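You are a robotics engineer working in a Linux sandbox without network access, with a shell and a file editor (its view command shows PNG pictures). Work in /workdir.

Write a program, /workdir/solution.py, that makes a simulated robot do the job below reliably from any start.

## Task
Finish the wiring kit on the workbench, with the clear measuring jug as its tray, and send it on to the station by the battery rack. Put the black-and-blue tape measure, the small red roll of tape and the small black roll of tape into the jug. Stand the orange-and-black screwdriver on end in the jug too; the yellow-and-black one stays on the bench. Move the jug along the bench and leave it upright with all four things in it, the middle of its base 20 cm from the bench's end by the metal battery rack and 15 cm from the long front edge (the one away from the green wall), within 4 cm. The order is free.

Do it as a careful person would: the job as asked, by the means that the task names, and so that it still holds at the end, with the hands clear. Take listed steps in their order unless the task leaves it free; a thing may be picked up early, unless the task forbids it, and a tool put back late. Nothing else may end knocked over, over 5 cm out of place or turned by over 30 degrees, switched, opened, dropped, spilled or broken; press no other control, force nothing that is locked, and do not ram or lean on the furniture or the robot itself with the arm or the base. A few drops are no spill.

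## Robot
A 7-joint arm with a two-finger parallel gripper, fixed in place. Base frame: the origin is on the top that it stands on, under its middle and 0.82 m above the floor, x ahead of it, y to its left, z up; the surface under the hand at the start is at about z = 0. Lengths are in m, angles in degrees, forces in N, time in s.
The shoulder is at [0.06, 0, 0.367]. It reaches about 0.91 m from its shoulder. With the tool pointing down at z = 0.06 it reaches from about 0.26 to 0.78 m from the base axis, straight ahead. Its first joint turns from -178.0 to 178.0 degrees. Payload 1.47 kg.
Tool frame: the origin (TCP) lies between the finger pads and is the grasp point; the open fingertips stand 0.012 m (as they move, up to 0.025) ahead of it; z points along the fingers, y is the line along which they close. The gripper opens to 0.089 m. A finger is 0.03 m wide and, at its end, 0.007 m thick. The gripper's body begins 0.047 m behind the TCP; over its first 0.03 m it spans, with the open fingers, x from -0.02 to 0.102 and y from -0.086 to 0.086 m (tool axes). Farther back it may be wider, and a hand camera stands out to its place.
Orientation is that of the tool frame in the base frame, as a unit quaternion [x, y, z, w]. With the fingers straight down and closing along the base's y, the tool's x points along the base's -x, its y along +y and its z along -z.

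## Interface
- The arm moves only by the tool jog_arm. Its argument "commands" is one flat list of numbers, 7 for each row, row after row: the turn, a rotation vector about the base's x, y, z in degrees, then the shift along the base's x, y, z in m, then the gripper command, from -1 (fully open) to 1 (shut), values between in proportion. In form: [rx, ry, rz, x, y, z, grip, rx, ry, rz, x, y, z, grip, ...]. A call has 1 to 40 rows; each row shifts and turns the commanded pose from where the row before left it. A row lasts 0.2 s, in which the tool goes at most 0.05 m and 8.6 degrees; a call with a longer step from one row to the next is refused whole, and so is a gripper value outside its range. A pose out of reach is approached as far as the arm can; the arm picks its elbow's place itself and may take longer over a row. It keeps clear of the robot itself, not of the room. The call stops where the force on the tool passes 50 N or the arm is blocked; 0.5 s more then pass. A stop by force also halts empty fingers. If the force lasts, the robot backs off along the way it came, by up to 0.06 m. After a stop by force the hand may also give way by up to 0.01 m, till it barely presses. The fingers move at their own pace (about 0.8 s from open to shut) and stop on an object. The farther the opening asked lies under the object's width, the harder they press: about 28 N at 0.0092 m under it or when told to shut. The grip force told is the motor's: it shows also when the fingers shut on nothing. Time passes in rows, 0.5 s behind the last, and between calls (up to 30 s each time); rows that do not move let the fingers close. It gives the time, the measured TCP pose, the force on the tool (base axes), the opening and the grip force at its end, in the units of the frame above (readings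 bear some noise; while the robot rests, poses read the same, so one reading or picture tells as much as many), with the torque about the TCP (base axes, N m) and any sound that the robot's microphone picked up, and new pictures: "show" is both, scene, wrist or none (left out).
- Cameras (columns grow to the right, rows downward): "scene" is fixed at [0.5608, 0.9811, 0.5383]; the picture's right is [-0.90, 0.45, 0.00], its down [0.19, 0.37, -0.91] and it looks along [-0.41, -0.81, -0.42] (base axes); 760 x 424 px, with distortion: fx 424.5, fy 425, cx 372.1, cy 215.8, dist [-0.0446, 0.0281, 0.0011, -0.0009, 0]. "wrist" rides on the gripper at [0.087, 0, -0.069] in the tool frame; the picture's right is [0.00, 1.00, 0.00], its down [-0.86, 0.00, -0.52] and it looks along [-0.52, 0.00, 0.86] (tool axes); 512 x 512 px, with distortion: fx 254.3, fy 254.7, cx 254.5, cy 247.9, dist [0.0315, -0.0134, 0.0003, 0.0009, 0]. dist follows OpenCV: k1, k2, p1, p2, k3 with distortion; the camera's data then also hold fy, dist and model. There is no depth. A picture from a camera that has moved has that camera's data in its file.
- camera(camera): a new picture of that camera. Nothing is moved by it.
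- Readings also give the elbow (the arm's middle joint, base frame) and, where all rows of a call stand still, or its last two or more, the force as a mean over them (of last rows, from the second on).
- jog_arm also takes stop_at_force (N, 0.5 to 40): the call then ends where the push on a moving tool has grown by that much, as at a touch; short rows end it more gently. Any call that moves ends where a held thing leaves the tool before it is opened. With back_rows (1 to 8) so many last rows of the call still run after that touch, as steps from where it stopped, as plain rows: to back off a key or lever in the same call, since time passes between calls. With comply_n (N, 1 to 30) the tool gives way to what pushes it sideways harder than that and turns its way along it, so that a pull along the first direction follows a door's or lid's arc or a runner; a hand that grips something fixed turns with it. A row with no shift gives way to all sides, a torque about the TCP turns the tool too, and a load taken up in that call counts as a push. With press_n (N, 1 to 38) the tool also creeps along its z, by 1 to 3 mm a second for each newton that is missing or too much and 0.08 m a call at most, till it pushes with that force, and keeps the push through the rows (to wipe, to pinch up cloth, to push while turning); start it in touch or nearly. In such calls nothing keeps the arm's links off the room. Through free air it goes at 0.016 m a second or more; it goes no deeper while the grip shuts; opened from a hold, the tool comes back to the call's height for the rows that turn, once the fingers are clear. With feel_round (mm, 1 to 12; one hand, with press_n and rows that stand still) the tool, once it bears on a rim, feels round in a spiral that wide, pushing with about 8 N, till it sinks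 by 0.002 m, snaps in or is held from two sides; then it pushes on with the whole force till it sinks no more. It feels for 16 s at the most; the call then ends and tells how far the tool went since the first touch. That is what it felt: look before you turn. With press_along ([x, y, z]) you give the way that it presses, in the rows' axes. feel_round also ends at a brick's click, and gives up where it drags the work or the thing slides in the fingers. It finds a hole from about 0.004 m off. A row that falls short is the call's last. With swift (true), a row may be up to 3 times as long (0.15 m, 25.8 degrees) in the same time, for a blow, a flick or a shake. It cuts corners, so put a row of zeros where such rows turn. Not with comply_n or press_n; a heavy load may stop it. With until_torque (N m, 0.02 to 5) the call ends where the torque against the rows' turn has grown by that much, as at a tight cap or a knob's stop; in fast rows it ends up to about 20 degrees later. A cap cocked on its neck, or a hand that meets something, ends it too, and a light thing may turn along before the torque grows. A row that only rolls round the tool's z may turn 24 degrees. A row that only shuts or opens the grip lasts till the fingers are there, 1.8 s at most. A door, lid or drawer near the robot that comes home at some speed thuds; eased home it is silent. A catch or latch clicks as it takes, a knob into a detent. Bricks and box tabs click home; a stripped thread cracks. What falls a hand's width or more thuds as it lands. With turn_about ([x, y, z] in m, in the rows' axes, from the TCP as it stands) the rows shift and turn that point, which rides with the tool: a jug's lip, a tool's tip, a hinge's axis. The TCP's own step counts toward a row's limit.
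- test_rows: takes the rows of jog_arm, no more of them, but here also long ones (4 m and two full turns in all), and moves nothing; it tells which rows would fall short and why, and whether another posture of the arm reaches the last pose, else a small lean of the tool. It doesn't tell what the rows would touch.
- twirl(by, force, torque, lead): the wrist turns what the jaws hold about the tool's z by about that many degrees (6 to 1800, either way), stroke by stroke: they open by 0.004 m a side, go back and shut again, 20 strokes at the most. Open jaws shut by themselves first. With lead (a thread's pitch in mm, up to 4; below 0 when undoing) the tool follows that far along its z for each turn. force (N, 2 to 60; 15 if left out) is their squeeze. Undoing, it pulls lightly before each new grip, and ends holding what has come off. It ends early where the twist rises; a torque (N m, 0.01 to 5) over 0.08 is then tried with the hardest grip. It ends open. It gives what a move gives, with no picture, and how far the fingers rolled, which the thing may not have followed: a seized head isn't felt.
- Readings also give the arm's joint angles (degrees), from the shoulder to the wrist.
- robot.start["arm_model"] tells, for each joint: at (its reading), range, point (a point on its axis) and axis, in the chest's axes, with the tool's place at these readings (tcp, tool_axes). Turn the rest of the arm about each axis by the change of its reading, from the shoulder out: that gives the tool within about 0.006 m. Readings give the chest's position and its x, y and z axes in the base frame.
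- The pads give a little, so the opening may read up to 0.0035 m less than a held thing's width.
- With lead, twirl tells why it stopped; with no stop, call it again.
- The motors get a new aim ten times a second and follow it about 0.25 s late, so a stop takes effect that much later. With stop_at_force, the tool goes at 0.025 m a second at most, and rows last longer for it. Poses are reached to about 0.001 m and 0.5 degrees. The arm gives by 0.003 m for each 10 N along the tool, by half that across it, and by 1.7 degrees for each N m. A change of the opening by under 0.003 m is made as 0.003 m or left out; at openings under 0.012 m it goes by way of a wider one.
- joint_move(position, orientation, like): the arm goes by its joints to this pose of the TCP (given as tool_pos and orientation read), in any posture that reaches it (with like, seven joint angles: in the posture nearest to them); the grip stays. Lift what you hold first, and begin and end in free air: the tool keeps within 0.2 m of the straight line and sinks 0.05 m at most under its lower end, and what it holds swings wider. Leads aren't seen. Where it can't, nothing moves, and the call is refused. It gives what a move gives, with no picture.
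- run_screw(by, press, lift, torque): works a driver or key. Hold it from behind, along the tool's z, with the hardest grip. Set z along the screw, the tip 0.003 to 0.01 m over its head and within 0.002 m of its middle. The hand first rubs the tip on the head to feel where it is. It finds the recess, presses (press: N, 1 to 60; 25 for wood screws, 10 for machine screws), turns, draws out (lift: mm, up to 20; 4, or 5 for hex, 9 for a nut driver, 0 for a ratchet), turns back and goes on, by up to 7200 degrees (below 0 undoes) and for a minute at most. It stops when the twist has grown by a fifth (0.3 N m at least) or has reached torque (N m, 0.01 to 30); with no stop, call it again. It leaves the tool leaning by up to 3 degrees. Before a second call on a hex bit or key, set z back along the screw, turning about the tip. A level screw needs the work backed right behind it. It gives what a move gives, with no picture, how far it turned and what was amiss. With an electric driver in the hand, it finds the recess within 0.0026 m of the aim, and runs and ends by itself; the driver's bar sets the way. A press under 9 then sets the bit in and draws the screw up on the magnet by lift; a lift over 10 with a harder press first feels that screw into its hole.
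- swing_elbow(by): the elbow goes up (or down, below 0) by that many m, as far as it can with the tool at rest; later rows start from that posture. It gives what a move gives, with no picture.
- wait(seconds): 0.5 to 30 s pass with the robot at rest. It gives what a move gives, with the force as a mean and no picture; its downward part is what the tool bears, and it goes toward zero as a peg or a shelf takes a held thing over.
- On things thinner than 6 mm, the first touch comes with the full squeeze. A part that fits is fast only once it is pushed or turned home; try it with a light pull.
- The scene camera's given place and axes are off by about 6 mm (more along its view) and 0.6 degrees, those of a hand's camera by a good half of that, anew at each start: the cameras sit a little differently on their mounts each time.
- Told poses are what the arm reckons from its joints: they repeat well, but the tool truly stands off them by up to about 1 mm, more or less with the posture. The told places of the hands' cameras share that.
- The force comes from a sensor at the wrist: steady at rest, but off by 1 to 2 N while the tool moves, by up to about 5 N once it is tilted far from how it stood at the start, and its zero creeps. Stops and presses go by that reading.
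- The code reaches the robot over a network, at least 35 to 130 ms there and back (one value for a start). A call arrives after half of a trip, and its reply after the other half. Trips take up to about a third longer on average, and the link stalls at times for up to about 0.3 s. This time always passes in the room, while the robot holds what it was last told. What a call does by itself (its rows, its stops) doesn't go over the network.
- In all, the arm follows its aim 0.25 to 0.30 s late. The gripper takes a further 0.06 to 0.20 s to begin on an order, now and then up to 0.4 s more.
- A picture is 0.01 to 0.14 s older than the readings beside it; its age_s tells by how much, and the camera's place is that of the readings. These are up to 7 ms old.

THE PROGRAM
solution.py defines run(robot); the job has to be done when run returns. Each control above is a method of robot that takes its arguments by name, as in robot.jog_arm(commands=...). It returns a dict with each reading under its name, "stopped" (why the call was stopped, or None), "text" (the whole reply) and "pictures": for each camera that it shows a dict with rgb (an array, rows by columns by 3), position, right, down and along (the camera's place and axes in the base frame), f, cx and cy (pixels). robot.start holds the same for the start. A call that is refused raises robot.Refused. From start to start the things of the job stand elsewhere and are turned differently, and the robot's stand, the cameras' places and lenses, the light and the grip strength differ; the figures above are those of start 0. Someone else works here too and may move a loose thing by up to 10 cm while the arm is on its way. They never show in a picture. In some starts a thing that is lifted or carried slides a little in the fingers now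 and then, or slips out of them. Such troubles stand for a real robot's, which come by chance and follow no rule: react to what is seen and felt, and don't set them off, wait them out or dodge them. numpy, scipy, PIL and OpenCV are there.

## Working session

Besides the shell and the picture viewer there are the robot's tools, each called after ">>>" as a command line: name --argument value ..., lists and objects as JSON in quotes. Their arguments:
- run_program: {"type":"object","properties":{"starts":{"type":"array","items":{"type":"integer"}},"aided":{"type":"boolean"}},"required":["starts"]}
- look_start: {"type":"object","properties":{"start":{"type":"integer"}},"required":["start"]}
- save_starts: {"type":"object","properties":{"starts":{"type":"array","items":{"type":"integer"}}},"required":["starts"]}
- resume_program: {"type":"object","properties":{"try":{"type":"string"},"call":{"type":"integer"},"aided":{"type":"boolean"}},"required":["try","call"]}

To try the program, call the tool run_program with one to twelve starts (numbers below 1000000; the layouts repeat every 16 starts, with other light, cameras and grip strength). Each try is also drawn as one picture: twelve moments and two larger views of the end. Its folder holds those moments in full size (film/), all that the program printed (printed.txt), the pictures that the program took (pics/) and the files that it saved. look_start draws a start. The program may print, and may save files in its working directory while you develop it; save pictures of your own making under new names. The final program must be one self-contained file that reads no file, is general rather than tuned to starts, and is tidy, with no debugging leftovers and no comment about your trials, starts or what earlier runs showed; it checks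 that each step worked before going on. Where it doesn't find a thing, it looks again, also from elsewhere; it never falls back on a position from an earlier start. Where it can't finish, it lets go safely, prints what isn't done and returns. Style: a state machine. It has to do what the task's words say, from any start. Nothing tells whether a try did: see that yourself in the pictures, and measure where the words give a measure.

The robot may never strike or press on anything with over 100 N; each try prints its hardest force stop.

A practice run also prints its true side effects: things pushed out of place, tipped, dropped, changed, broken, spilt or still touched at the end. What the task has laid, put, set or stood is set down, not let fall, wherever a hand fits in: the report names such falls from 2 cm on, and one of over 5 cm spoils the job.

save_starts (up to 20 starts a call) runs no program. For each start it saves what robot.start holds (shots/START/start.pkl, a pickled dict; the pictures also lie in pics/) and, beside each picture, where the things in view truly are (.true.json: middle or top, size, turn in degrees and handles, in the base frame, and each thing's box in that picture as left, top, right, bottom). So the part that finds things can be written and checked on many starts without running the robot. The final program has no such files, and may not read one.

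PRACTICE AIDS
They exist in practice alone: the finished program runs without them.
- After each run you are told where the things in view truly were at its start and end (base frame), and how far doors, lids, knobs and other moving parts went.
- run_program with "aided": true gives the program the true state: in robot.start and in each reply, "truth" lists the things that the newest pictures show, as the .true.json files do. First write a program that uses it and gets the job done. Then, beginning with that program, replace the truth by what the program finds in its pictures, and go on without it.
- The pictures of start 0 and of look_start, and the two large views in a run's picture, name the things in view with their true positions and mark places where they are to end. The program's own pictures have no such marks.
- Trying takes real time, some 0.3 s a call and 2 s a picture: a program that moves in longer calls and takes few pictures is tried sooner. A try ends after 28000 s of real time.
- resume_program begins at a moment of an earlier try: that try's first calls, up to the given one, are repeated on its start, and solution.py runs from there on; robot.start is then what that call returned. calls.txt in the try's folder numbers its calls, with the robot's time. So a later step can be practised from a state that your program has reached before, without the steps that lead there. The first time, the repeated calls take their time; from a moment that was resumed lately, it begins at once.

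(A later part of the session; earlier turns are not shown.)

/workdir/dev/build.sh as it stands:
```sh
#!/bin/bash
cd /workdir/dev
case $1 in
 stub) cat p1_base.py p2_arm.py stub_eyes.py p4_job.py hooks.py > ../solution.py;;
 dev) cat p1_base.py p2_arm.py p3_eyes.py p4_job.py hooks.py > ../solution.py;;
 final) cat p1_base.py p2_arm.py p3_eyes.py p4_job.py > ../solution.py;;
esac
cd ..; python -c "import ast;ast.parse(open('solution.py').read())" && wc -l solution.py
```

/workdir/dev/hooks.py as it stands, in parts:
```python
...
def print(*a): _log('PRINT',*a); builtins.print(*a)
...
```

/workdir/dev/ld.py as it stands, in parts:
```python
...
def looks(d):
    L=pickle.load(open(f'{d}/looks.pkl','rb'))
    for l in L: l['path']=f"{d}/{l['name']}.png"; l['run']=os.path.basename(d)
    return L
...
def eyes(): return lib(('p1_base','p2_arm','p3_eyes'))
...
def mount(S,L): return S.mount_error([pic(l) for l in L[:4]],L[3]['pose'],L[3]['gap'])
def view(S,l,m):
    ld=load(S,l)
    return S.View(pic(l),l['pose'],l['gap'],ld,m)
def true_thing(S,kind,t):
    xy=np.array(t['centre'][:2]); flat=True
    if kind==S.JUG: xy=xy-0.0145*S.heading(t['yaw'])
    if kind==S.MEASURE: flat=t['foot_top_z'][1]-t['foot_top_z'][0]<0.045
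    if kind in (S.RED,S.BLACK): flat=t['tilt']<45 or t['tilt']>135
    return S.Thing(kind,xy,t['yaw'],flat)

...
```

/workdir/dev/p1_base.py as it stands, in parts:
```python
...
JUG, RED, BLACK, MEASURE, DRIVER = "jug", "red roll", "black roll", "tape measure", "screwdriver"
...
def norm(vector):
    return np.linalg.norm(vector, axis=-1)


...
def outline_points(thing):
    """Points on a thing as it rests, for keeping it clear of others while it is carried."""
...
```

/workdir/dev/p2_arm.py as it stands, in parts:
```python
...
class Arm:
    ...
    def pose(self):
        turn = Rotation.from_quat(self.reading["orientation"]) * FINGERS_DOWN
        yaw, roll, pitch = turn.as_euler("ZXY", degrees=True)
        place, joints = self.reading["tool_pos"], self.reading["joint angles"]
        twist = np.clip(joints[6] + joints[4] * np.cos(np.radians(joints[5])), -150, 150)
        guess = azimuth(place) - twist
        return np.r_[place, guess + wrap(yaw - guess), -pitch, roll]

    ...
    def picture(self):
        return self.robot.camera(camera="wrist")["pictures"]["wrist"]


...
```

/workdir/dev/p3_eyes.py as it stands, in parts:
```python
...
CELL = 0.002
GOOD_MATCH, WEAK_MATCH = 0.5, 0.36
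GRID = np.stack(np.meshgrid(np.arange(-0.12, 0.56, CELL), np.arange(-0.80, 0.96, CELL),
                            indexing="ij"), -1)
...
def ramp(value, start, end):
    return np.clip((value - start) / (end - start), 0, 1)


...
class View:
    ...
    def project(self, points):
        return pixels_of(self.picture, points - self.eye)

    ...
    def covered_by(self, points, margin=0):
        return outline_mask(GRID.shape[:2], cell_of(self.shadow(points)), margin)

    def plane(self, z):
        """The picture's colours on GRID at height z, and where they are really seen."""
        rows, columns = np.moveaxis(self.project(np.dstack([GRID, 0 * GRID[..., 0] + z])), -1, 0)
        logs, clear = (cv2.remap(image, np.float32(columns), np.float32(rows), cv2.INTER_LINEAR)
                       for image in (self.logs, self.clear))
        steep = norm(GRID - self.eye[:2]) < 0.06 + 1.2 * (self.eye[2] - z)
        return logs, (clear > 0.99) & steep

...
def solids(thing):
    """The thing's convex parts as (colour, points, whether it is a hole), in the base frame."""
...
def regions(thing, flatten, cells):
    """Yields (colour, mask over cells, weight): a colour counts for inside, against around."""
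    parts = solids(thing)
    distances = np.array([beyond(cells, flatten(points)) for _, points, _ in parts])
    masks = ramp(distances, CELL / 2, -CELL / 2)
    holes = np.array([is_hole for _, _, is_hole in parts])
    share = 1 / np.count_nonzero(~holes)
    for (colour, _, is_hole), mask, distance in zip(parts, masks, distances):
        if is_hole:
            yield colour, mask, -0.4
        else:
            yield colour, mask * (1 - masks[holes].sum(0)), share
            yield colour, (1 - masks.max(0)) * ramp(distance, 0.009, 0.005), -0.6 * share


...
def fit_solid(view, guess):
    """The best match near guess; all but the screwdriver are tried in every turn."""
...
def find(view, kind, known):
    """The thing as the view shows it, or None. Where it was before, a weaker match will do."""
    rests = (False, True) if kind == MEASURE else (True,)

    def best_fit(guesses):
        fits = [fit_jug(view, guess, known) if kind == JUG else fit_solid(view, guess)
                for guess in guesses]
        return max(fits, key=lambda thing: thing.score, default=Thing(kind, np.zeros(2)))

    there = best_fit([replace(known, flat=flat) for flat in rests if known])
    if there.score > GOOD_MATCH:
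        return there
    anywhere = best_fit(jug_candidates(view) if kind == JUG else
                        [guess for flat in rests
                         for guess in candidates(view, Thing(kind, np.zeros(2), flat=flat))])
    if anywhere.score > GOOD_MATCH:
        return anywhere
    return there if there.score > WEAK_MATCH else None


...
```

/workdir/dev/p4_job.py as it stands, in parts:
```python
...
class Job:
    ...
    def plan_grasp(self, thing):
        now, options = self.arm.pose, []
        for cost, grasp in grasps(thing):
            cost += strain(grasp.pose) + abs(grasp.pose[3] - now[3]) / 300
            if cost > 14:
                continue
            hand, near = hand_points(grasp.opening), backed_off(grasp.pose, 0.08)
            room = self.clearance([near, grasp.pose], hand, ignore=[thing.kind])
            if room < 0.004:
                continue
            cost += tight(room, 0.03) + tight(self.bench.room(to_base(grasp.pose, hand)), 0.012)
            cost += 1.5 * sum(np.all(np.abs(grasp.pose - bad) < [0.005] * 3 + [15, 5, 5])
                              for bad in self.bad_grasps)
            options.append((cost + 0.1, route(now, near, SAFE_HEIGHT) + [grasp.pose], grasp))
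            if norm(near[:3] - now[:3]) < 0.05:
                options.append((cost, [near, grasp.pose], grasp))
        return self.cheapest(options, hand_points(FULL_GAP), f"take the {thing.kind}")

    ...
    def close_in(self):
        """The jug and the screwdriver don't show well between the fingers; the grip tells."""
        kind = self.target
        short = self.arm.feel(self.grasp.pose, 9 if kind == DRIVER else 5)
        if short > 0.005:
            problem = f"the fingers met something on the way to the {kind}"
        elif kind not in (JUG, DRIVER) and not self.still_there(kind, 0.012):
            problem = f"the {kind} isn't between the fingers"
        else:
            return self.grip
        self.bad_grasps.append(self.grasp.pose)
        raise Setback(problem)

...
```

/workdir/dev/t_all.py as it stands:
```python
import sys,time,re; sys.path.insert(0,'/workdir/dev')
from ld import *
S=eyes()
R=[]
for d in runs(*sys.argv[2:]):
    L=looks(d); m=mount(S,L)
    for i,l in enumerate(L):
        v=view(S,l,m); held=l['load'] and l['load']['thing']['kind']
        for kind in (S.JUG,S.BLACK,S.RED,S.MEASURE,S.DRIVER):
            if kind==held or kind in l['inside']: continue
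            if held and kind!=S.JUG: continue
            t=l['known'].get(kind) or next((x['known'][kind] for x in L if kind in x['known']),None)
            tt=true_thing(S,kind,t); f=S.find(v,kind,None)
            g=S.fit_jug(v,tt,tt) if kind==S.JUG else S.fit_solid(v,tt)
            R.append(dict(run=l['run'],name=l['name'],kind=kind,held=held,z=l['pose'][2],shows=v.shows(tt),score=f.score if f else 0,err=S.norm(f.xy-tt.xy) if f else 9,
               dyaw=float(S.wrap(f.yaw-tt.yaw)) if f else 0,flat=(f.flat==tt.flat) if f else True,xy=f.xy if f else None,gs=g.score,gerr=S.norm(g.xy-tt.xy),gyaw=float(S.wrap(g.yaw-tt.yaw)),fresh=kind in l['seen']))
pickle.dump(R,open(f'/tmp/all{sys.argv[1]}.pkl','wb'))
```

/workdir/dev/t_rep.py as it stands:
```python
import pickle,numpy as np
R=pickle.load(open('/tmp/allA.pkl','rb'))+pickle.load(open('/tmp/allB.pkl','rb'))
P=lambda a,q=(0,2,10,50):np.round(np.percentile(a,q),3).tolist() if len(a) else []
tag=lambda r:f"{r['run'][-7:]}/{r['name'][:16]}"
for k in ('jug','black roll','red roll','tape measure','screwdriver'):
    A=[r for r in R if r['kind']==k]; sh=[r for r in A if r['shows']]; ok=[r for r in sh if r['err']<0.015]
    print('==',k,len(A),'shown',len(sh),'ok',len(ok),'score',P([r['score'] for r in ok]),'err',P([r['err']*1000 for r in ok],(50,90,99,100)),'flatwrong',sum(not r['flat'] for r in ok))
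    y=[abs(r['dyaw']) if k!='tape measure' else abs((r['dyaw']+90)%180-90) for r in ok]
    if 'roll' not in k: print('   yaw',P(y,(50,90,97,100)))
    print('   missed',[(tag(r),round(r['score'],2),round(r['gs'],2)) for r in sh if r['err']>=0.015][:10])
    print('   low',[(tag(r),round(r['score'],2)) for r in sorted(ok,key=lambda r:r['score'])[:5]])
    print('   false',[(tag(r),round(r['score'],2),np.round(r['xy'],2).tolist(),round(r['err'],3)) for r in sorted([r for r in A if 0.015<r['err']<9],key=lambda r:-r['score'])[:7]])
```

```bash
cd /workdir; cut -c1-200 runs/011_start26/log.txt | sed 's/stopped in row/row/; s/the force on the tool changed.*/force/; s/ J \[.*//' | sed -n '1,400p' | grep -v "^> let_go\|^> check_stowed\|^> close_in\|shows_in" | sed -n '14,150p'
```

```text
> grip black roll t31.3 [0.176, 0.6, 0.024] [40.0, -0.0, 0.0] gap 0.0888 Fz -0.1
> stow black roll t33.4 [0.176, 0.6, 0.024] [40.0, -0.0, -0.0] gap 0.0616 Fz 0.1
  plan get into the jug #0 of 90 cost 18.70 legs 3 [0.244, 0.115, 0.122, 40.0, 0.0, 0.0] 
  still L08_stow_black False jug(0.245 0.110 27 s0.84 e1 y-1)
  plan get into the jug #0 of 90 cost 18.78 legs 3 [0.245, 0.11, 0.122, 40.0, 0.0, 0.0] 
  still L09_stow_black True jug(0.246 0.110 27 s0.85 e1 y-1)
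  feel left 0.0008 None
  still L10_stow_black True jug(0.245 0.111 27 s0.73 e1 y-1)
  study L11_check_stowed_black 1.2s red(0.394 0.450 0 s0.49 e1) tap(0.342 0.616 55 up s0.83 e2 y1) jug(0.248 0.111 27 s0.55 e3 y-1) scr(0.244 -0.217 55 s0.45 e2 y-0)
> reach red roll t49.6 [0.304, 0.146, 0.36] [31.0, -9.0, -0.0] gap 0.0684 Fz -0.2
  study L12_reach_red 1.1s jug(0.248 0.111 27 s0.55 e3 y-1) scr(0.244 -0.217 55 s0.45 e2 y-0) red(0.394 0.450 0 s0.67 e1) tap(0.345 0.615 55 up s0.73 e3 y1)
  plan take the red roll #0 of 231 cost 0.14 legs 4 [0.394, 0.45, 0.023, 60.0, 0.0, 0.0] 0.089
  still L13_reach_red True red(0.392 0.449 0 s0.79 e1)
  feel left 0.0078 row 17: force
PRINT Setback: the fingers met something on the way to the red roll
> recover red roll t63.7 [0.393, 0.451, 0.031] [60.0, 0.0, 0.0] gap 0.0884 Fz 0.8
> reach red roll t66.1 [0.394, 0.448, 0.091] [60.0, 0.0, 0.0] gap 0.0884 Fz 0.3
  study L14_reach_red 0.7s scr(0.244 -0.217 55 s0.45 e2 y-0) jug(0.247 0.111 27 s0.63 e2 y-1) red(0.356 0.493 0 s0.73 e1) tap(0.344 0.615 55 up s0.72 e2 y1)
  study L15_reach_red 0.6s scr(0.244 -0.217 55 s0.45 e2 y-0) jug(0.247 0.112 27 s0.61 e2 y-1) red(0.356 0.494 0 s0.69 e1) tap(0.342 0.617 59 up s0.80 e3 y5)
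  plan take the red roll #0 of 205 cost 0.11 legs 4 [0.356, 0.494, 0.023, 60.0, 0.0, 0.0] 0.089
  still L16_reach_red True red(0.356 0.492 0 s0.76 e1)
  feel left 0.0007 None
  still L17_close_in_red True red(0.356 0.492 0 s0.78 e1)
> grip red roll t81.0 [0.356, 0.493, 0.023] [60.0, -0.0, 0.0] gap 0.0884 Fz 0.2
> stow red roll t83.2 [0.356, 0.493, 0.023] [60.0, 0.0, -0.0] gap 0.062 Fz 0.4
  plan get into the jug #0 of 180 cost 18.00 legs 4 [0.247, 0.112, 0.125, 60.0, 0.0, 0.0] 
  still L18_stow_red True jug(0.245 0.110 27 s0.81 e1 y-1)
  feel left 0.0005 None
  still L19_stow_red True jug(0.245 0.110 27 s0.77 e1 y-1)
  study L20_check_stowed_red 1.0s tap(0.342 0.617 59 up s0.80 e3 y5) jug(0.247 0.111 27 s0.50 e2 y-1) scr(0.243 -0.218 54 s0.44 e2 y-1)
> reach tape measure t96.7 [0.304, 0.145, 0.36] [31.0, -9.0, -0.0] gap 0.0688 Fz 0.2
  study L21_reach_tape 1.2s jug(0.247 0.111 27 s0.50 e2 y-1) scr(0.243 -0.218 54 s0.44 e2 y-1) tap(0.343 0.615 63 up s0.79 e2 y9)
  plan take the tape measure #0 of 25 cost 0.12 legs 4 [0.343, 0.615, 0.065, 62.733, 0.0, 0.0] 0.066
  still L22_reach_tape True tap(0.343 0.616 55 up s0.80 e2 y1)
  feel left 0.0007 None
  still L23_close_in_tape True tap(0.344 0.615 59 up s0.79 e2 y5)
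> grip tape measure t109.0 [0.343, 0.615, 0.065] [63.0, 0.0, -0.0] gap 0.066 Fz 0.2
> stow tape measure t111.4 [0.343, 0.615, 0.066] [63.0, 0.0, -0.0] gap 0.032 Fz 2.8
  plan get into the jug #0 of 180 cost 16.91 legs 4 [0.252, 0.114, 0.119, 40.0, -10.0, 0.0] 
PRINT Setback: the arm was stopped: row 6: the held thing left the tool; the commanded pose is now the measured one
> recover tape measure t113.5 [0.321, 0.58, 0.244] [61.0, -1.0, -0.0] gap 0.0 Fz 0.1
  study L24_recover_tape 1.1s jug(0.247 0.111 27 s0.50 e2 y-1) scr(0.243 -0.218 54 s0.44 e2 y-1) tap(0.329 0.613 71 up s0.78 e1 y8)
> reach tape measure t118.5 [0.294, 0.519, 0.359] [66.0, 15.0, 0.0] gap 0.0484 Fz 0.4
  study L25_reach_tape 1.1s jug(0.247 0.111 27 s0.50 e2 y-1) scr(0.243 -0.218 54 s0.44 e2 y-1) tap(0.329 0.613 70 up s0.78 e1 y7)
  plan take the tape measure #0 of 25 cost 0.12 legs 4 [0.329, 0.613, 0.065, 70.151, 0.0, 0.0] 0.066
  still L26_reach_tape True tap(0.329 0.614 63 up s0.80 e2 y-0)
  feel left 0.0012 None
  still L27_close_in_tape True tap(0.330 0.614 68 up s0.80 e3 y5)
> grip tape measure t130.2 [0.329, 0.614, 0.064] [70.0, 0.0, 0.0] gap 0.0664 Fz 0.3
> stow tape measure t131.9 [0.329, 0.613, 0.064] [70.0, 0.0, -0.0] gap 0.032 Fz 0.7
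  plan get into the jug #0 of 90 cost 18.00 legs 3 [0.251, 0.114, 0.119, 40.0, -10.0, 0.0] 
  still L28_stow_tape True jug(0.246 0.110 27 s0.72 e1 y-1)
  feel left 0.0010 None
  still L29_stow_tape True jug(0.246 0.111 27 s0.58 e1 y-1)
  study L30_check_stowed_tape 1.6s jug(0.248 0.111 27 s0.47 e3 y-1) scr(0.244 -0.217 54 s0.45 e3 y-1)
> reach jug t149.2 [0.304, 0.146, 0.36] [31.0, -8.0, 0.0] gap 0.0384 Fz 0.4
  study L31_reach_jug 1.6s jug(0.247 0.111 27 s0.47 e2 y-1) scr(0.244 -0.216 54 s0.41 e4 y-1)
  plan take the jug #0 of 44 cost 0.34 legs 4 [0.301, 0.088, 0.136, 67.0, 0.0, 3.5] 0.028
  still L32_reach_jug True jug(0.246 0.110 30 s0.56 e1 y2)
  feel left 0.0008 None
> grip jug t161.4 [0.301, 0.088, 0.136] [67.0, 0.0, 4.0] gap 0.0276 Fz 0.4
> move_jug jug t162.8 [0.301, 0.088, 0.135] [67.0, -0.0, 4.0] gap 0.0056 Fz 0.7
  plan set the jug down #0 of 72 cost 2.12 legs 3 [0.334, 0.629, 0.135, 96.648, -0.024, 3.72] 
  feel left 0.0025 None
> check_jug jug t177.6 [0.338, 0.63, 0.184] [97.0, -0.0, 4.0] gap 0.022 Fz 0.3
  study L33_check_jug_jug 0.7s scr(0.244 -0.216 54 s0.41 e4 y-1) jug(0.281 0.623 54 s0.62 e2 y-1)
> reach screwdriver t180.8 [0.254, 0.558, 0.36] [71.0, 15.0, -0.0] gap 0.022 Fz 0.7
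  study L34_reach_screwdriver 0.7s jug(0.281 0.623 54 s0.62 e2 y-1) scr(0.243 -0.223 53 s0.77 e4 y-2)
  plan take the screwdriver #0 of 192 cost 0.52 legs 4 [0.2, -0.279, 0.03, -126.904, -10.0, 0.0] 0.057999999999999996
  still L35_reach_screwdriver True scr(0.242 -0.220 55 s0.46 e1 y-0)
  feel left 0.0018 None
> grip screwdriver t196.7 [0.202, -0.279, 0.03] [-127.0, -10.0, -0.0] gap 0.058 Fz 0.5
> bring screwdriver t198.7 [0.202, -0.279, 0.03] [-127.0, -10.0, -0.0] gap 0.0336 Fz 0.6
  plan carry the screwdriver #0 of 3 cost 2.20 legs 4 [0.214, 0.435, 0.15, 70.492, -10.06, 0.0] 
PRINT Setback: the arm was stopped: row 5: the held thing left the tool; the commanded pose is now the measured one
> recover screwdriver t200.1 [0.222, -0.226, 0.094] [-112.0, -10.0, 0.0] gap 0.0144 Fz 0.6
  study L36_recover_screwdriver 1.1s jug(0.281 0.623 54 s0.62 e2 y-1) scr(0.209 -0.203 45 s0.74 e6 y-4)
> reach screwdriver t206.8 [0.234, -0.26, 0.36] [-56.0, -2.0, 0.0] gap 0.05 Fz 0.7
  study L37_reach_screwdriver 0.7s jug(0.281 0.623 54 s0.62 e2 y-1) scr(0.209 -0.203 45 s0.75 e6 y-4)
  plan take the screwdriver #0 of 180 cost 5.25 legs 4 [0.154, -0.259, 0.03, -134.586, -10.0, 0.0] 0.057999999999999996
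  still L38_reach_screwdriver False scr(0.211 -0.196 48 s0.37 e5 y-1)
  plan take the screwdriver #0 of 258 cost 4.23 legs 2 [0.165, -0.249, 0.03, -131.596, -10.0, 0.0] 0.057999999999999996
  still L39_reach_screwdriver True scr(0.212 -0.196 48 s0.43 e5 y-1)
  feel left 0.0057 row 16: force
PRINT Setback: the fingers met something on the way to the screwdriver
> recover screwdriver t223.4 [0.164, -0.249, 0.036] [-132.0, -10.0, -0.0] gap 0.0584 Fz 4.8
> reach screwdriver t225.8 [0.157, -0.256, 0.094] [-132.0, -10.0, -0.0] gap 0.058 Fz 0.4
  study L40_reach_screwdriver 0.5s jug(0.281 0.623 54 s0.62 e2 y-1) scr(0.209 -0.203 45 s0.75 e5 y-4)
  plan take the screwdriver #0 of 180 cost 5.22 legs 4 [0.154, -0.259, 0.03, -134.573, -10.0, 0.0] 0.057999999999999996
  still L41_reach_screwdriver False scr(0.211 -0.197 49 s0.37 e4 y0)
  plan take the screwdriver #0 of 258 cost 4.82 legs 2 [0.166, -0.249, 0.028, -130.799, -3.0, 0.0] 0.057999999999999996
  still L42_reach_screwdriver True scr(0.213 -0.195 48 s0.56 e6 y-1)
  feel left 0.0067 row 16: force
PRINT Setback: the fingers met something on the way to the screwdriver
> recover screwdriver t242.6 [0.166, -0.249, 0.035] [-131.0, -3.0, -0.0] gap 0.058 Fz 3.7
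> reach screwdriver t245.0 [0.164, -0.251, 0.095] [-131.0, -3.0, 0.0] gap 0.058 Fz 0.6
  study L43_reach_screwdriver 0.6s jug(0.281 0.623 54 s0.62 e2 y-1) scr(0.209 -0.203 46 s0.74 e5 y-4)
  plan take the screwdriver #0 of 176 cost 5.13 legs 4 [0.154, -0.259, 0.03, -133.969, -10.0, 0.0] 0.057999999999999996
  still L44_reach_screwdriver False scr(0.211 -0.195 50 s0.38 e5 y0)
  plan take the screwdriver #0 of 256 cost 5.84 legs 2 [0.166, -0.249, 0.03, -129.989, -10.0, 0.0] 0.057999999999999996
  still L45_reach_screwdriver True scr(0.213 -0.195 49 s0.44 e7 y-1)
  feel left 0.0056 row 16: force
PRINT Setback: the fingers met something on the way to the screwdriver
> recover screwdriver t262.3 [0.166, -0.249, 0.035] [-130.0, -10.0, -1.0] gap 0.0584 Fz 4.1
> reach screwdriver t264.9 [0.159, -0.258, 0.094] [-130.0, -10.0, -0.0] gap 0.058 Fz 0.9
  study L46_reach_screwdriver 0.7s jug(0.281 0.623 54 s0.62 e2 y-1) scr(0.209 -0.203 46 s0.75 e6 y-4)
  plan take the screwdriver #0 of 180 cost 5.18 legs 4 [0.155, -0.259, 0.03, -134.01, -10.0, 0.0] 0.057999999999999996
  still L47_reach_screwdriver False scr(0.210 -0.197 49 s0.37 e4 y-1)
  plan take the screwdriver #0 of 256 cost 5.52 legs 2 [0.158, -0.256, 0.03, -131.061, -10.0, 0.0] 0.057999999999999996
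  still L48_reach_screwdriver True scr(0.211 -0.196 49 s0.40 e5 y-1)
  feel left 0.0037 row 16: force
> grip screwdriver t282.4 [0.157, -0.257, 0.033] [-131.0, -10.0, -0.0] gap 0.058 Fz 2.8
> bring screwdriver t284.1 [0.158, -0.257, 0.033] [-131.0, -10.0, -0.0] gap 0.034 Fz 1.1
  plan carry the screwdriver #1 of 3 cost 3.40 legs 4 [0.214, 0.435, 0.15, 70.492, -10.01, 0.0] 
> aim screwdriver t291.2 [0.213, 0.436, 0.15] [71.0, -10.0, -0.0] gap 0.0336 Fz -0.4
  study L49_aim_screwdriver 0.1s jug(0.281 0.623 54 s0.61 e2 y-1)
  sits_straight L49_aim_screwdriver True
> stand screwdriver t297.4 [0.23, 0.481, 0.42] [71.0, 78.0, 0.0] gap 0.0336 Fz 0.6
  plan stand the screwdriver in the jug #0 of 59 cost 0.37 legs 3 [0.304, 0.606, 0.185, 70.5, 81.326, -3.771] 
  sits_straight L50_stand_screwdriver True
  feel left 0.0068 row 38: force
  rim_shows L51_stand_screwdriver True
> check_jug screwdriver t310.8 [0.28, 0.542, 0.192] [71.0, 81.0, -4.0] gap 0.0556 Fz 1.5
  study L52_check_jug_screwdriver 0.2s jug(0.283 0.624 54 s0.58 e2 y-2)
  find_standing L52_check_jug_screwdriver Thing(kind='screwdriver', xy=array([0.2910721 , 0.57903491]), yaw=0.0, flat=False, score=0.0)
> leave screwdriver t315.4 [0.258, 0.561, 0.36] [71.0, 15.0, -0.0] gap 0.0556 Fz 0.7
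PRINT Done: the jug stands at its place with all four things in it.
```

```bash
cd /workdir; cat > /tmp/t.py <<'EOF'
import sys; sys.path.insert(0,'/workdir/dev')
from ld import *
S=eyes(); ims=[]
for d,names in (('011_start26',('L35','L37','L38','L42')),('007_start1',('L27',)),('008_start20',('L31',))):
    L=looks('/workdir/runs/'+d); m=mount(S,L)
    for l in L:
        if l['name'][:3] not in names: continue
        v=view(S,l,m); t=true_thing(S,S.DRIVER,l['known'][S.DRIVER]); f=S.fit_solid(v,t)
        im=np.uint8(255*(v.picture['rgb'][:,:,::-1]/255)**0.7).copy()
        for c,p,_ in S.solids(f): cv2.polylines(im,[cv2.convexHull(np.int32(v.project(p)[:,::-1]))],True,(0,255,0),1)
        ims.append(im[60:460,106:406])
        near=v.covered_by(S.outline_points(f),14); cells=S.GRID[near]; seen=v.seen[near]
        print(d,l['name'],l['known'][S.DRIVER]['tilt'],l['known'][S.DRIVER]['foot_top_z'],'%.2f'%f.score,[(c[:2],round(float(mask@v.colours[c][near]/max(mask@seen,1)),2),round(float(mask@seen/mask.sum()),2)) for c,mask,w in S.regions(f,v.shadow,cells)])
cv2.imwrite('/workdir/v/a.png',np.vstack([np.hstack(ims[i:i+3]) for i in range(0,len(ims),3)]))
EOF
python /tmp/t.py
```

```text
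011_start26 L35_reach_screwdriver 0 [0.0, 0.031] 0.46 [('or', 0.52, 1.0), ('or', 0.11, 1.0), ('bl', 0.71, 1.0), ('bl', 0.03, 1.0), ('or', 0.22, 1.0), ('or', 0.02, 1.0), ('ot', 0.86, 0.46), ('ot', 0.12, 0.36)]
011_start26 L37_reach_screwdriver 140 [-0.028, 0.047] 0.75 [('or', 0.89, 1.0), ('or', 0.25, 1.0), ('bl', 0.93, 1.0), ('bl', 0.16, 1.0), ('or', 0.76, 1.0), ('or', 0.17, 1.0), ('ot', 0.81, 1.0), ('ot', 0.08, 1.0)]
011_start26 L38_reach_screwdriver 140 [-0.028, 0.047] 0.37 [('or', 0.54, 1.0), ('or', 0.2, 1.0), ('bl', 0.65, 1.0), ('bl', 0.1, 1.0), ('or', 0.17, 1.0), ('or', 0.03, 1.0), ('ot', 0.79, 0.31), ('ot', 0.15, 0.19)]
011_start26 L42_reach_screwdriver 140 [-0.028, 0.047] 0.56 [('or', 0.67, 1.0), ('or', 0.32, 1.0), ('bl', 0.76, 1.0), ('bl', 0.09, 1.0), ('or', 0.27, 1.0), ('or', 0.06, 1.0), ('ot', 0.88, 0.73), ('ot', 0.1, 0.65)]
007_start1 L27_reach_screwdriver 0 [0.0, 0.031] 0.45 [('or', 0.64, 1.0), ('or', 0.15, 1.0), ('bl', 0.72, 1.0), ('bl', 0.13, 1.0), ('or', 0.2, 1.0), ('or', 0.04, 1.0), ('ot', 0.91, 0.38), ('ot', 0.59, 0.27)]
008_start20 L31_reach_screwdriver 0 [0.0, 0.031] 0.42 [('or', 0.78, 1.0), ('or', 0.16, 1.0), ('bl', 0.57, 1.0), ('bl', 0.11, 1.0), ('or', 0.18, 1.0), ('or', 0.02, 1.0), ('ot', 0.67, 0.4), ('ot', 0.24, 0.3)]
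```

View /workdir/v/a.png

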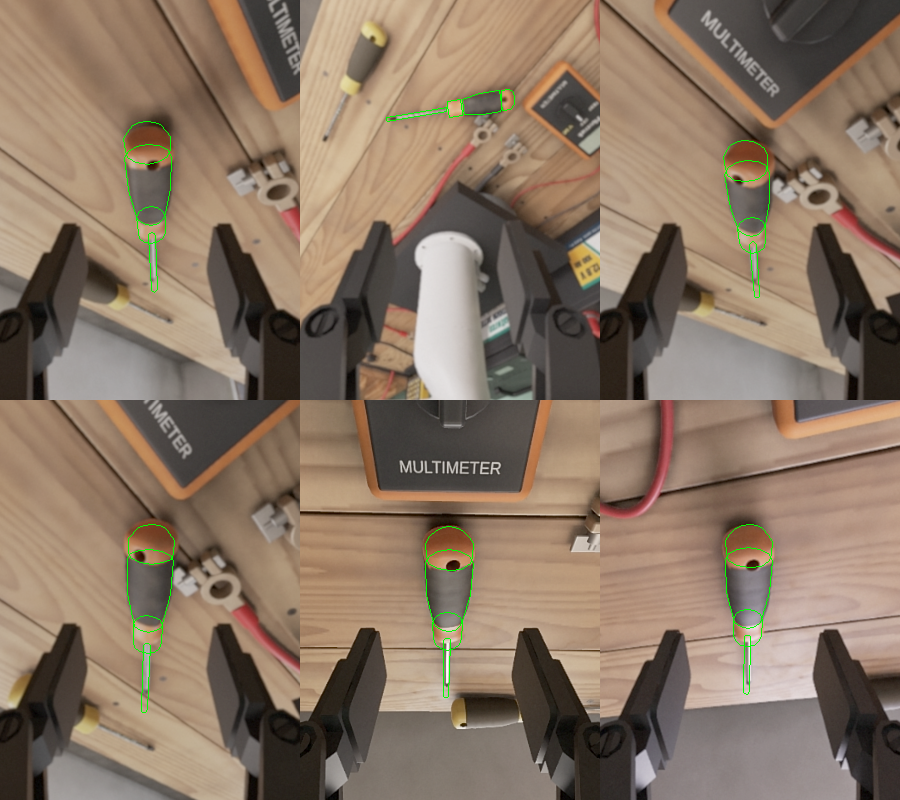

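```bash
cd /workdir; python - <<'EOF'
p='dev/p3_eyes.py'; s=open(p).read()
s=s.replace('''    holes = np.array([is_hole for _, _, is_hole in parts])
    share = 1 / np.count_nonzero(~holes)
''','''    share = 1 / sum(not is_hole for _, _, is_hole in parts)
''').replace("yield colour, mask * (1 - masks[holes].sum(0)), share","yield colour, mask * ramp(masks.sum(0) - mask, 1, 0), share")
s=s.replace("< 0.06 + 1.2 * (self.eye[2] - z)","< 0.2 + 0.87 * (self.eye[2] - z)")
s=s.replace("GOOD_MATCH, WEAK_MATCH = 0.5, 0.36","GOOD_MATCH = {JUG: 0.43, RED: 0.5, BLACK: 0.5, MEASURE: 0.55, DRIVER: 0.55}\nWEAK_MATCH = 0.35")
s=s.replace("if there.score > GOOD_MATCH:","if there.score > GOOD_MATCH[kind]:").replace("if anywhere.score > GOOD_MATCH:","if anywhere.score > max(GOOD_MATCH[kind], there.score + 0.08):")
open(p,'w').write(s)
p='dev/p4_job.py'; s=open(p).read()
s=s.replace('''            cost += 1.5 * sum(np.all(np.abs(grasp.pose - bad) < [0.005] * 3 + [15, 5, 5])
                              for bad in self.bad_grasps)''','''            cost += 2 * sum(norm(grasp.pose[:2] - bad[:2]) < 0.016 and abs(grasp.pose[3] - bad[3]) < 25
                            for bad in self.bad_grasps)''')
s=s.replace("        if short > 0.005:\n","        if short > (0.008 if kind == DRIVER else 0.005):\n")
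open(p,'w').write(s)
p='dev/t_all.py'; s=open(p).read()
s=s.replace("R=[]","R=[]\nfor k in S.GOOD_MATCH: S.GOOD_MATCH[k]=0.25").replace("        v=view(S,l,m); held","        if l['pose'][2]<0.26 or l['pose'][4]>45: continue\n        v=view(S,l,m); held")
open(p,'w').write(s)
EOF
dev/build.sh dev; python /tmp/t.py | cut -c1-70;  (OMP_NUM_THREADS=1 python dev/t_all.py A 007_start1 '008_start1*' 008_start20 011_start25 & OMP_NUM_THREADS=1 python dev/t_all.py B '008_start2[1-4]' '011_start2[67]'; wait); python dev/t_rep.py | sed 's/np.float64//g' | cut -c1-700
```

```text
1457 solution.py
011_start26 L35_reach_screwdriver 0 [0.0, 0.031] 0.56 [('or', 0.59, 1.
011_start26 L37_reach_screwdriver 140 [-0.028, 0.047] 0.75 [('or', 0.8
011_start26 L38_reach_screwdriver 140 [-0.028, 0.047] 0.46 [('or', 0.6
011_start26 L42_reach_screwdriver 140 [-0.028, 0.047] 0.55 [('or', 0.6
007_start1 L27_reach_screwdriver 0 [0.0, 0.031] 0.59 [('or', 0.8, 1.0)
008_start20 L31_reach_screwdriver 0 [0.0, 0.031] 0.56 [('or', 0.77, 1.
== jug 220 shown 128 ok 128 score [0.356, 0.452, 0.488, 0.637] err [1.817, 2.695, 4.166, 5.411] flatwrong 0
   yaw [1.0, 4.0, 93.8, 173.0]
   missed []
   low [('start22/L26_reach_jug', (0.36)), ('start20/L10_reach_red', (0.36)), ('start20/L26_reach_jug', (0.43)), ('start26/L02_survey_None', (0.47)), ('start26/L31_reach_jug', (0.47))]
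   false [('start20/L20_reach_tape', (0.39), [0.05, 0.31], (0.296)), ('start20/L00_survey_None', (0.34), [0.07, 0.79], (0.722)), ('start16/L26_reach_screwd', (0.33), [0.03, -0.31], (0.959)), ('start20/L19_recover_tape', (0.33), [0.05, 0.32], (0.302)), ('start18/L04_reach_black', (0.32), [0.12, 0.35], (0.349)), ('start25/L28_reach_screwd', (0.31), [0.05, -0.38], (1.018)), ('start25/L00_survey_None', (0.31), [0.05, 0.72], (0.655))]
== black roll 63 shown 38 ok 38 score [0.533, 0.568, 0.653, 0.712] err [2.726, 4.458, 5.109, 5.357] flatwrong 0
   missed []
   low [('start21/L04_reach_black', (0.53)), ('start21/L00_survey_None', (0.58)), ('start21/L01_survey_None', (0.63)), ('start16/L00_survey_None', (0.65)), ('start26/L00_survey_None', (0.65))]
   false []
== red roll 89 shown 58 ok 58 score [0.485, 0.535, 0.647, 0.745] err [2.635, 4.238, 6.461, 7.127] flatwrong 0
   missed []
   low [('start26/L05_reach_black', (0.49)), ('start26/L00_survey_None', (0.52)), ('start19/L01_survey_None', (0.62)), ('start22/L00_survey_None', (0.63)), ('start19/L04_reach_black', (0.64))]
   false []
== tape measure 119 shown 69 ok 68 score [0.671, 0.695, 0.743, 0.808] err [2.848, 5.512, 10.552, 11.968] flatwrong 2
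   yaw [4.015, 20.618, 48.817, 81.804]
   missed [('start25/L02_survey_None', (0.69), (0.78))]
   low [('start21/L04_reach_black', (0.67)), ('start26/L05_reach_black', (0.69)), ('start20/L00_survey_None', (0.7)), ('start26/L14_reach_red', (0.73)), ('start23/L04_reach_black', (0.73))]
   false [('start25/L02_survey_None', (0.69), [0.35, 0.37], (0.017)), ('start24/L04_reach_black', (0.41), [0.23, 0.52], (0.031))]
== screwdriver 181 shown 67 ok 63 score [0.497, 0.507, 0.624, 0.761] err [3.085, 6.614, 9.021, 9.578] flatwrong 0
   yaw [0.807, 3.61, 4.071, 4.624]
   missed [('start22/L01_survey_None', (0.4), (0.28)), ('start22/L25_check_stowed', (0.62), (0.6)), ('start26/L03_survey_None', (0.54), (0.75)), ('start26/L30_check_stowed', (0.43), (0.55))]
   low [('start26/L31_reach_jug', (0.5)), ('start26/L20_check_stowed', (0.5)), ('start22/L09_check_stowed', (0.53)), ('start26/L02_survey_None', (0.54)), ('start26/L11_check_stowed', (0.55))]
   false [('start22/L25_check_stowed', (0.62), [0.22, -0.03], (0.107)), ('start22/L15_check_stowed', (0.61), [0.22, -0.03], (0.104)), ('start26/L03_survey_None', (0.54), [0.18, -0.31], (0.109)), ('start27/L04_survey_None', (0.53), [0.31, -0.37], (0.019)), ('start27/L17_check_stowed', (0.51), [0.31, -0.37], (0.018)), ('start27/L25_reach_jug', (0.49), [0.04, -0.29], (0.304)), ('start27/L24_check_stowed', (0.49), [0.04, -0.29], (0.304))]
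```

>>> run_program --starts '[28,29,30,31]' --aided true

```text
start 28: the program ran to its end; ended at 237 s after 149 calls; force stops 0; side effects: none; picture: runs/012_start28/film.png
truly, at the start (base frame, m): tape measure middle [0.334, 0.686, 0.033], turned -123.0 degrees; measuring jug middle [0.266, 0.091, 0.073], turned -38.0 degrees; insulating tape middle [0.396, 0.384, 0.01], turned -108.0 degrees; insulating tape middle [0.253, 0.445, 0.01], turned 124.0 degrees; cross screwdriver middle [0.215, -0.183, 0.015], turned 74.0 degrees
truly, at the end (base frame, m): tape measure middle [0.265, 0.62, 0.075], turned 73.0 degrees; measuring jug middle [0.273, 0.628, 0.073], turned 73.0 degrees; insulating tape middle [0.262, 0.616, 0.032], turned 4.0 degrees; insulating tape middle [0.262, 0.618, 0.013], turned -115.0 degrees; cross screwdriver middle [0.289, 0.593, 0.1], turned 61.0 degrees; black inverter clamp middle [0.11, 0.429, 0.007], turned 90.0 degrees; wing nut of the black inverter clamp middle [0.127, 0.4, 0.008], turned to 0.0 degrees (shut 0.0, open 180.0); wing nut of the right red link clamp middle [0.118, 0.34, 0.008], turned to 0.0 degrees (shut 0.0, open 180.0); spanner middle [0.094, 0.735, 0.004], turned 155.0 degrees; right red link clamp middle [0.135, 0.311, 0.007], turned -90.0 degrees
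truly, parts that move: wing nut of the black inverter clamp turns from 0 (shut) to 180 (open) degrees: 0 at the start, 0 to 0 on the way, 0 at the end; wing nut of the right red link clamp turns from 0 (shut) to 180 (open) degrees: -0 at the start, -0 to -0 on the way, 0 at the end; wing nut of the right black link clamp turns from 0 (shut) to 180 (open) degrees: -0 at the start, -0 to -0 on the way, -0 at the end; multimeter dial turns from -50 (shut) to 50 (open) degrees: 0 at the start, 0 to 0 on the way, 0 at the end; wing nut of the left red link clamp turns from 0 (shut) to 180 (open) degrees: 0 at the start, 0 to 0 on the way, -0 at the end; wing nut of the left black link clamp turns from 0 (shut) to 180 (open) degrees: 0 at the start, 0 to 0 on the way, 0 at the end; right bench drawer slides from 0 (shut) to 360 (open) mm: 0 at the start, 0 to 0 on the way, 0 at the end; middle bench drawer slides from 0 (shut) to 360 (open) mm: 0 at the start, 0 to 0 on the way, 0 at the end
Setback: the arm was stopped: stopped in row 4: the held thing left the tool; the commanded pose is now the measured one
Setback: the arm was stopped: stopped in row 5: the held thing left the tool; the commanded pose is now the measured one
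Done: the jug stands at its place with all four things in it.

start 29: the program ran to its end; ended at 183 s after 115 calls; force stops 0; side effects: none; picture: runs/012_start29/film.png
truly, at the start (base frame, m): tape measure middle [0.395, 0.483, 0.033], turned 63.0 degrees; measuring jug middle [0.356, 0.116, 0.073], turned 88.0 degrees; insulating tape middle [0.243, 0.441, 0.01], turned -31.0 degrees; insulating tape middle [0.176, 0.592, 0.01], turned 149.0 degrees; cross screwdriver middle [0.376, -0.121, 0.015], turned -90.0 degrees; workbench top [0.0, -0.13, 0.0], turned 90.0 degrees; wing nut of the right black link clamp middle [0.048, 0.341, 0.008], turned to -0.0 degrees (shut 0.0, open 180.0); wing nut of the black inverter clamp middle [0.127, 0.399, 0.008], turned to 0.0 degrees (shut 0.0, open 180.0); black inverter clamp middle [0.11, 0.429, 0.007], turned 90.0 degrees; wing nut of the right red link clamp middle [0.118, 0.341, 0.008], turned to -0.0 degrees (shut 0.0, open 180.0); right black link clamp middle [0.065, 0.311, 0.007], turned -90.0 degrees; right red link clamp middle [0.135, 0.311, 0.007], turned -90.0 degrees; red inverter lead middle [-0.116, 0.413, 0.007]; red meter probe middle [-0.029, 0.239, 0.008], turned 144.0 degrees; black meter clip middle [-0.11, 0.266, 0.007], turned -90.0 degrees
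truly, at the end (base frame, m): tape measure middle [0.275, 0.624, 0.075], turned 76.0 degrees; measuring jug middle [0.272, 0.637, 0.073], turned 101.0 degrees; insulating tape middle [0.279, 0.624, 0.032], turned -17.0 degrees; insulating tape middle [0.278, 0.626, 0.013], turned 172.0 degrees; cross screwdriver middle [0.24, 0.61, 0.099], turned 104.0 degrees; workbench top [0.0, -0.13, 0.0], turned 90.0 degrees; black inverter clamp middle [0.11, 0.429, 0.007], turned 90.0 degrees; wing nut of the black inverter clamp middle [0.127, 0.399, 0.008], turned to 0.0 degrees (shut 0.0, open 180.0); spanner middle [0.094, 0.735, 0.004], turned 155.0 degrees; wing nut of the right red link clamp middle [0.118, 0.341, 0.008], turned to -0.0 degrees (shut 0.0, open 180.0); right red link clamp middle [0.135, 0.311, 0.007], turned -90.0 degrees
truly, parts that move: wing nut of the right black link clamp turns from 0 (shut) to 180 (open) degrees: -0 at the start, -0 to -0 on the way, -0 at the end; wing nut of the black inverter clamp turns from 0 (shut) to 180 (open) degrees: 0 at the start, 0 to 0 on the way, 0 at the end; wing nut of the right red link clamp turns from 0 (shut) to 180 (open) degrees: -0 at the start, -0 to -0 on the way, -0 at the end; multimeter dial turns from -50 (shut) to 50 (open) degrees: 0 at the start, 0 to 0 on the way, 0 at the end; wing nut of the left red link clamp turns from 0 (shut) to 180 (open) degrees: 0 at the start, 0 to 0 on the way, 0 at the end; wing nut of the left black link clamp turns from 0 (shut) to 180 (open) degrees: 0 at the start, 0 to 0 on the way, 0 at the end; right bench drawer slides from 0 (shut) to 360 (open) mm: 0 at the start, 0 to 0 on the way, 0 at the end; middle bench drawer slides from 0 (shut) to 360 (open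) mm: 0 at the start, 0 to 0 on the way, 0 at the end
Done: the jug stands at its place with all four things in it.

start 30: the program ran to its end; ended at 256 s after 172 calls; force stops 0; side effects: none; picture: runs/012_start30/film.png
truly, at the start (base frame, m): tape measure middle [0.293, 0.452, 0.033], turned -49.0 degrees; measuring jug middle [0.33, 0.087, 0.073], turned -83.0 degrees; insulating tape middle [0.199, 0.165, 0.01], turned 163.0 degrees; insulating tape middle [0.273, 0.297, 0.01], turned -175.0 degrees; cross screwdriver middle [0.3, -0.434, 0.015], turned 79.0 degrees
truly, at the end (base frame, m): tape measure middle [0.276, 0.565, 0.075], turned 64.0 degrees; measuring jug middle [0.282, 0.584, 0.073], turned 36.0 degrees; insulating tape middle [0.269, 0.559, 0.032], turned -82.0 degrees; insulating tape middle [0.272, 0.56, 0.013], turned -53.0 degrees; cross screwdriver middle [0.243, 0.567, 0.096], turned 76.0 degrees; black inverter clamp middle [0.11, 0.379, 0.007], turned 90.0 degrees; wing nut of the black inverter clamp middle [0.127, 0.35, 0.008], turned to 0.0 degrees (shut 0.0, open 180.0); spanner middle [0.094, 0.685, 0.004], turned 155.0 degrees; wing nut of the right red link clamp middle [0.118, 0.291, 0.008], turned to -0.0 degrees (shut 0.0, open 180.0); right red link clamp middle [0.135, 0.261, 0.007], turned -90.0 degrees
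truly, parts that move: wing nut of the black inverter clamp turns from 0 (shut) to 180 (open) degrees: 0 at the start, 0 to 0 on the way, 0 at the end; wing nut of the right red link clamp turns from 0 (shut) to 180 (open) degrees: -0 at the start, -0 to -0 on the way, -0 at the end; wing nut of the right black link clamp turns from 0 (shut) to 180 (open) degrees: -0 at the start, -0 to -0 on the way, -0 at the end; wing nut of the left red link clamp turns from 0 (shut) to 180 (open) degrees: 0 at the start, 0 to 0 on the way, 0 at the end; multimeter dial turns from -50 (shut) to 50 (open) degrees: 0 at the start, 0 to 0 on the way, 0 at the end; wing nut of the left black link clamp turns from 0 (shut) to 180 (open) degrees: 0 at the start, 0 to 0 on the way, 0 at the end; right bench drawer slides from 0 (shut) to 360 (open) mm: 0 at the start, 0 to 0 on the way, 0 at the end; middle bench drawer slides from 0 (shut) to 360 (open) mm: 0 at the start, 0 to 0 on the way, 0 at the end
Setback: the arm was stopped: stopped in row 5: the held thing left the tool; the commanded pose is now the measured one
Setback: the screwdriver has shifted in the fingers
Done: the jug stands at its place with all four things in it.

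start 31: the program ran to its end; ended at 214 s after 142 calls; force stops 0; side effects: none; picture: runs/012_start31/film.png
truly, at the start (base frame, m): tape measure middle [0.284, 0.529, 0.033], turned -26.0 degrees; measuring jug middle [0.278, 0.082, 0.073], turned -120.0 degrees; insulating tape middle [0.223, 0.329, 0.01], turned 63.0 degrees; insulating tape middle [0.382, 0.458, 0.01], turned -31.0 degrees; cross screwdriver middle [0.235, -0.255, 0.015], turned 70.0 degrees; workbench top [0.0, -0.13, 0.0], turned 90.0 degrees; red post cover middle [-0.204, 0.299, 0.188], turned 0.0 degrees; wing nut of the right black link clamp middle [0.048, 0.341, 0.008], turned to -0.0 degrees (shut 0.0, open 180.0); right black link clamp middle [0.065, 0.311, 0.007], turned -90.0 degrees
truly, at the end (base frame, m): tape measure middle [0.269, 0.617, 0.075], turned -108.0 degrees; measuring jug middle [0.258, 0.623, 0.073], turned 149.0 degrees; insulating tape middle [0.269, 0.618, 0.032], turned -25.0 degrees; insulating tape middle [0.268, 0.617, 0.013], turned -126.0 degrees; cross screwdriver middle [0.235, 0.599, 0.102], turned 106.0 degrees; workbench top [0.0, -0.13, 0.0], turned 90.0 degrees; black inverter clamp middle [0.11, 0.429, 0.007], turned 90.0 degrees; wing nut of the black inverter clamp middle [0.127, 0.4, 0.008], turned to 0.0 degrees (shut 0.0, open 180.0); wing nut of the right red link clamp middle [0.118, 0.341, 0.008], turned to -0.0 degrees (shut 0.0, open 180.0); spanner middle [0.094, 0.735, 0.004], turned 155.0 degrees; right red link clamp middle [0.135, 0.311, 0.007], turned -90.0 degrees
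truly, parts that move: wing nut of the right black link clamp turns from 0 (shut) to 180 (open) degrees: -0 at the start, -0 to -0 on the way, -0 at the end; wing nut of the black inverter clamp turns from 0 (shut) to 180 (open) degrees: 0 at the start, 0 to 0 on the way, 0 at the end; wing nut of the right red link clamp turns from 0 (shut) to 180 (open) degrees: -0 at the start, -0 to -0 on the way, -0 at the end; multimeter dial turns from -50 (shut) to 50 (open) degrees: 0 at the start, 0 to 0 on the way, 0 at the end; wing nut of the left red link clamp turns from 0 (shut) to 180 (open) degrees: 0 at the start, 0 to 0 on the way, 0 at the end; wing nut of the left black link clamp turns from 0 (shut) to 180 (open) degrees: 0 at the start, 0 to 0 on the way, 0 at the end; right bench drawer slides from 0 (shut) to 360 (open) mm: 0 at the start, 0 to 0 on the way, 0 at the end; middle bench drawer slides from 0 (shut) to 360 (open) mm: 0 at the start, 0 to 0 on the way, 0 at the end
Setback: the screwdriver has shifted in the fingers
Done: the jug stands at its place with all four things in it.
```

```bash
cd /workdir; ls; ls dev runs | head -100; wc -l solution.py dev/p*.py; cat dev/build.sh
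```

```text
dev
pics
runs
shots
solution.py
start0
v
dev:
aided_task.py
build.sh
col.py
geo.py
hooks.py
kin.py
ld.py
lib0.py
mont.py
old_p1.py
old_p2.py
p1_base.py
p2_arm.py
p3_eyes.py
p4_job.py
stub_eyes.py
t1.py
t2.py
t_all.py
t_cal.py
t_find.py
t_moves.py
t_rep.py

runs:
002_start4
003_start8
004_start8
005_start8
006_start0
006_start1
006_start14
006_start2
006_start6
006_start8
007_start1
008_start16
008_start18
008_start19
008_start20
008_start21
008_start22
008_start23
008_start24
011_start25
011_start26
011_start27
012_start28
012_start29
012_start30
012_start31
  1457 solution.py
   215 dev/p1_base.py
   132 dev/p2_arm.py
   457 dev/p3_eyes.py
   569 dev/p4_job.py
  2830 total
#!/bin/bash
cd /workdir/dev
case $1 in
 stub) cat p1_base.py p2_arm.py stub_eyes.py p4_job.py hooks.py > ../solution.py;;
 dev) cat p1_base.py p2_arm.py p3_eyes.py p4_job.py hooks.py > ../solution.py;;
 final) cat p1_base.py p2_arm.py p3_eyes.py p4_job.py > ../solution.py;;
esac
cd ..; python -c "import ast;ast.parse(open('solution.py').read())" && wc -l solution.py
```

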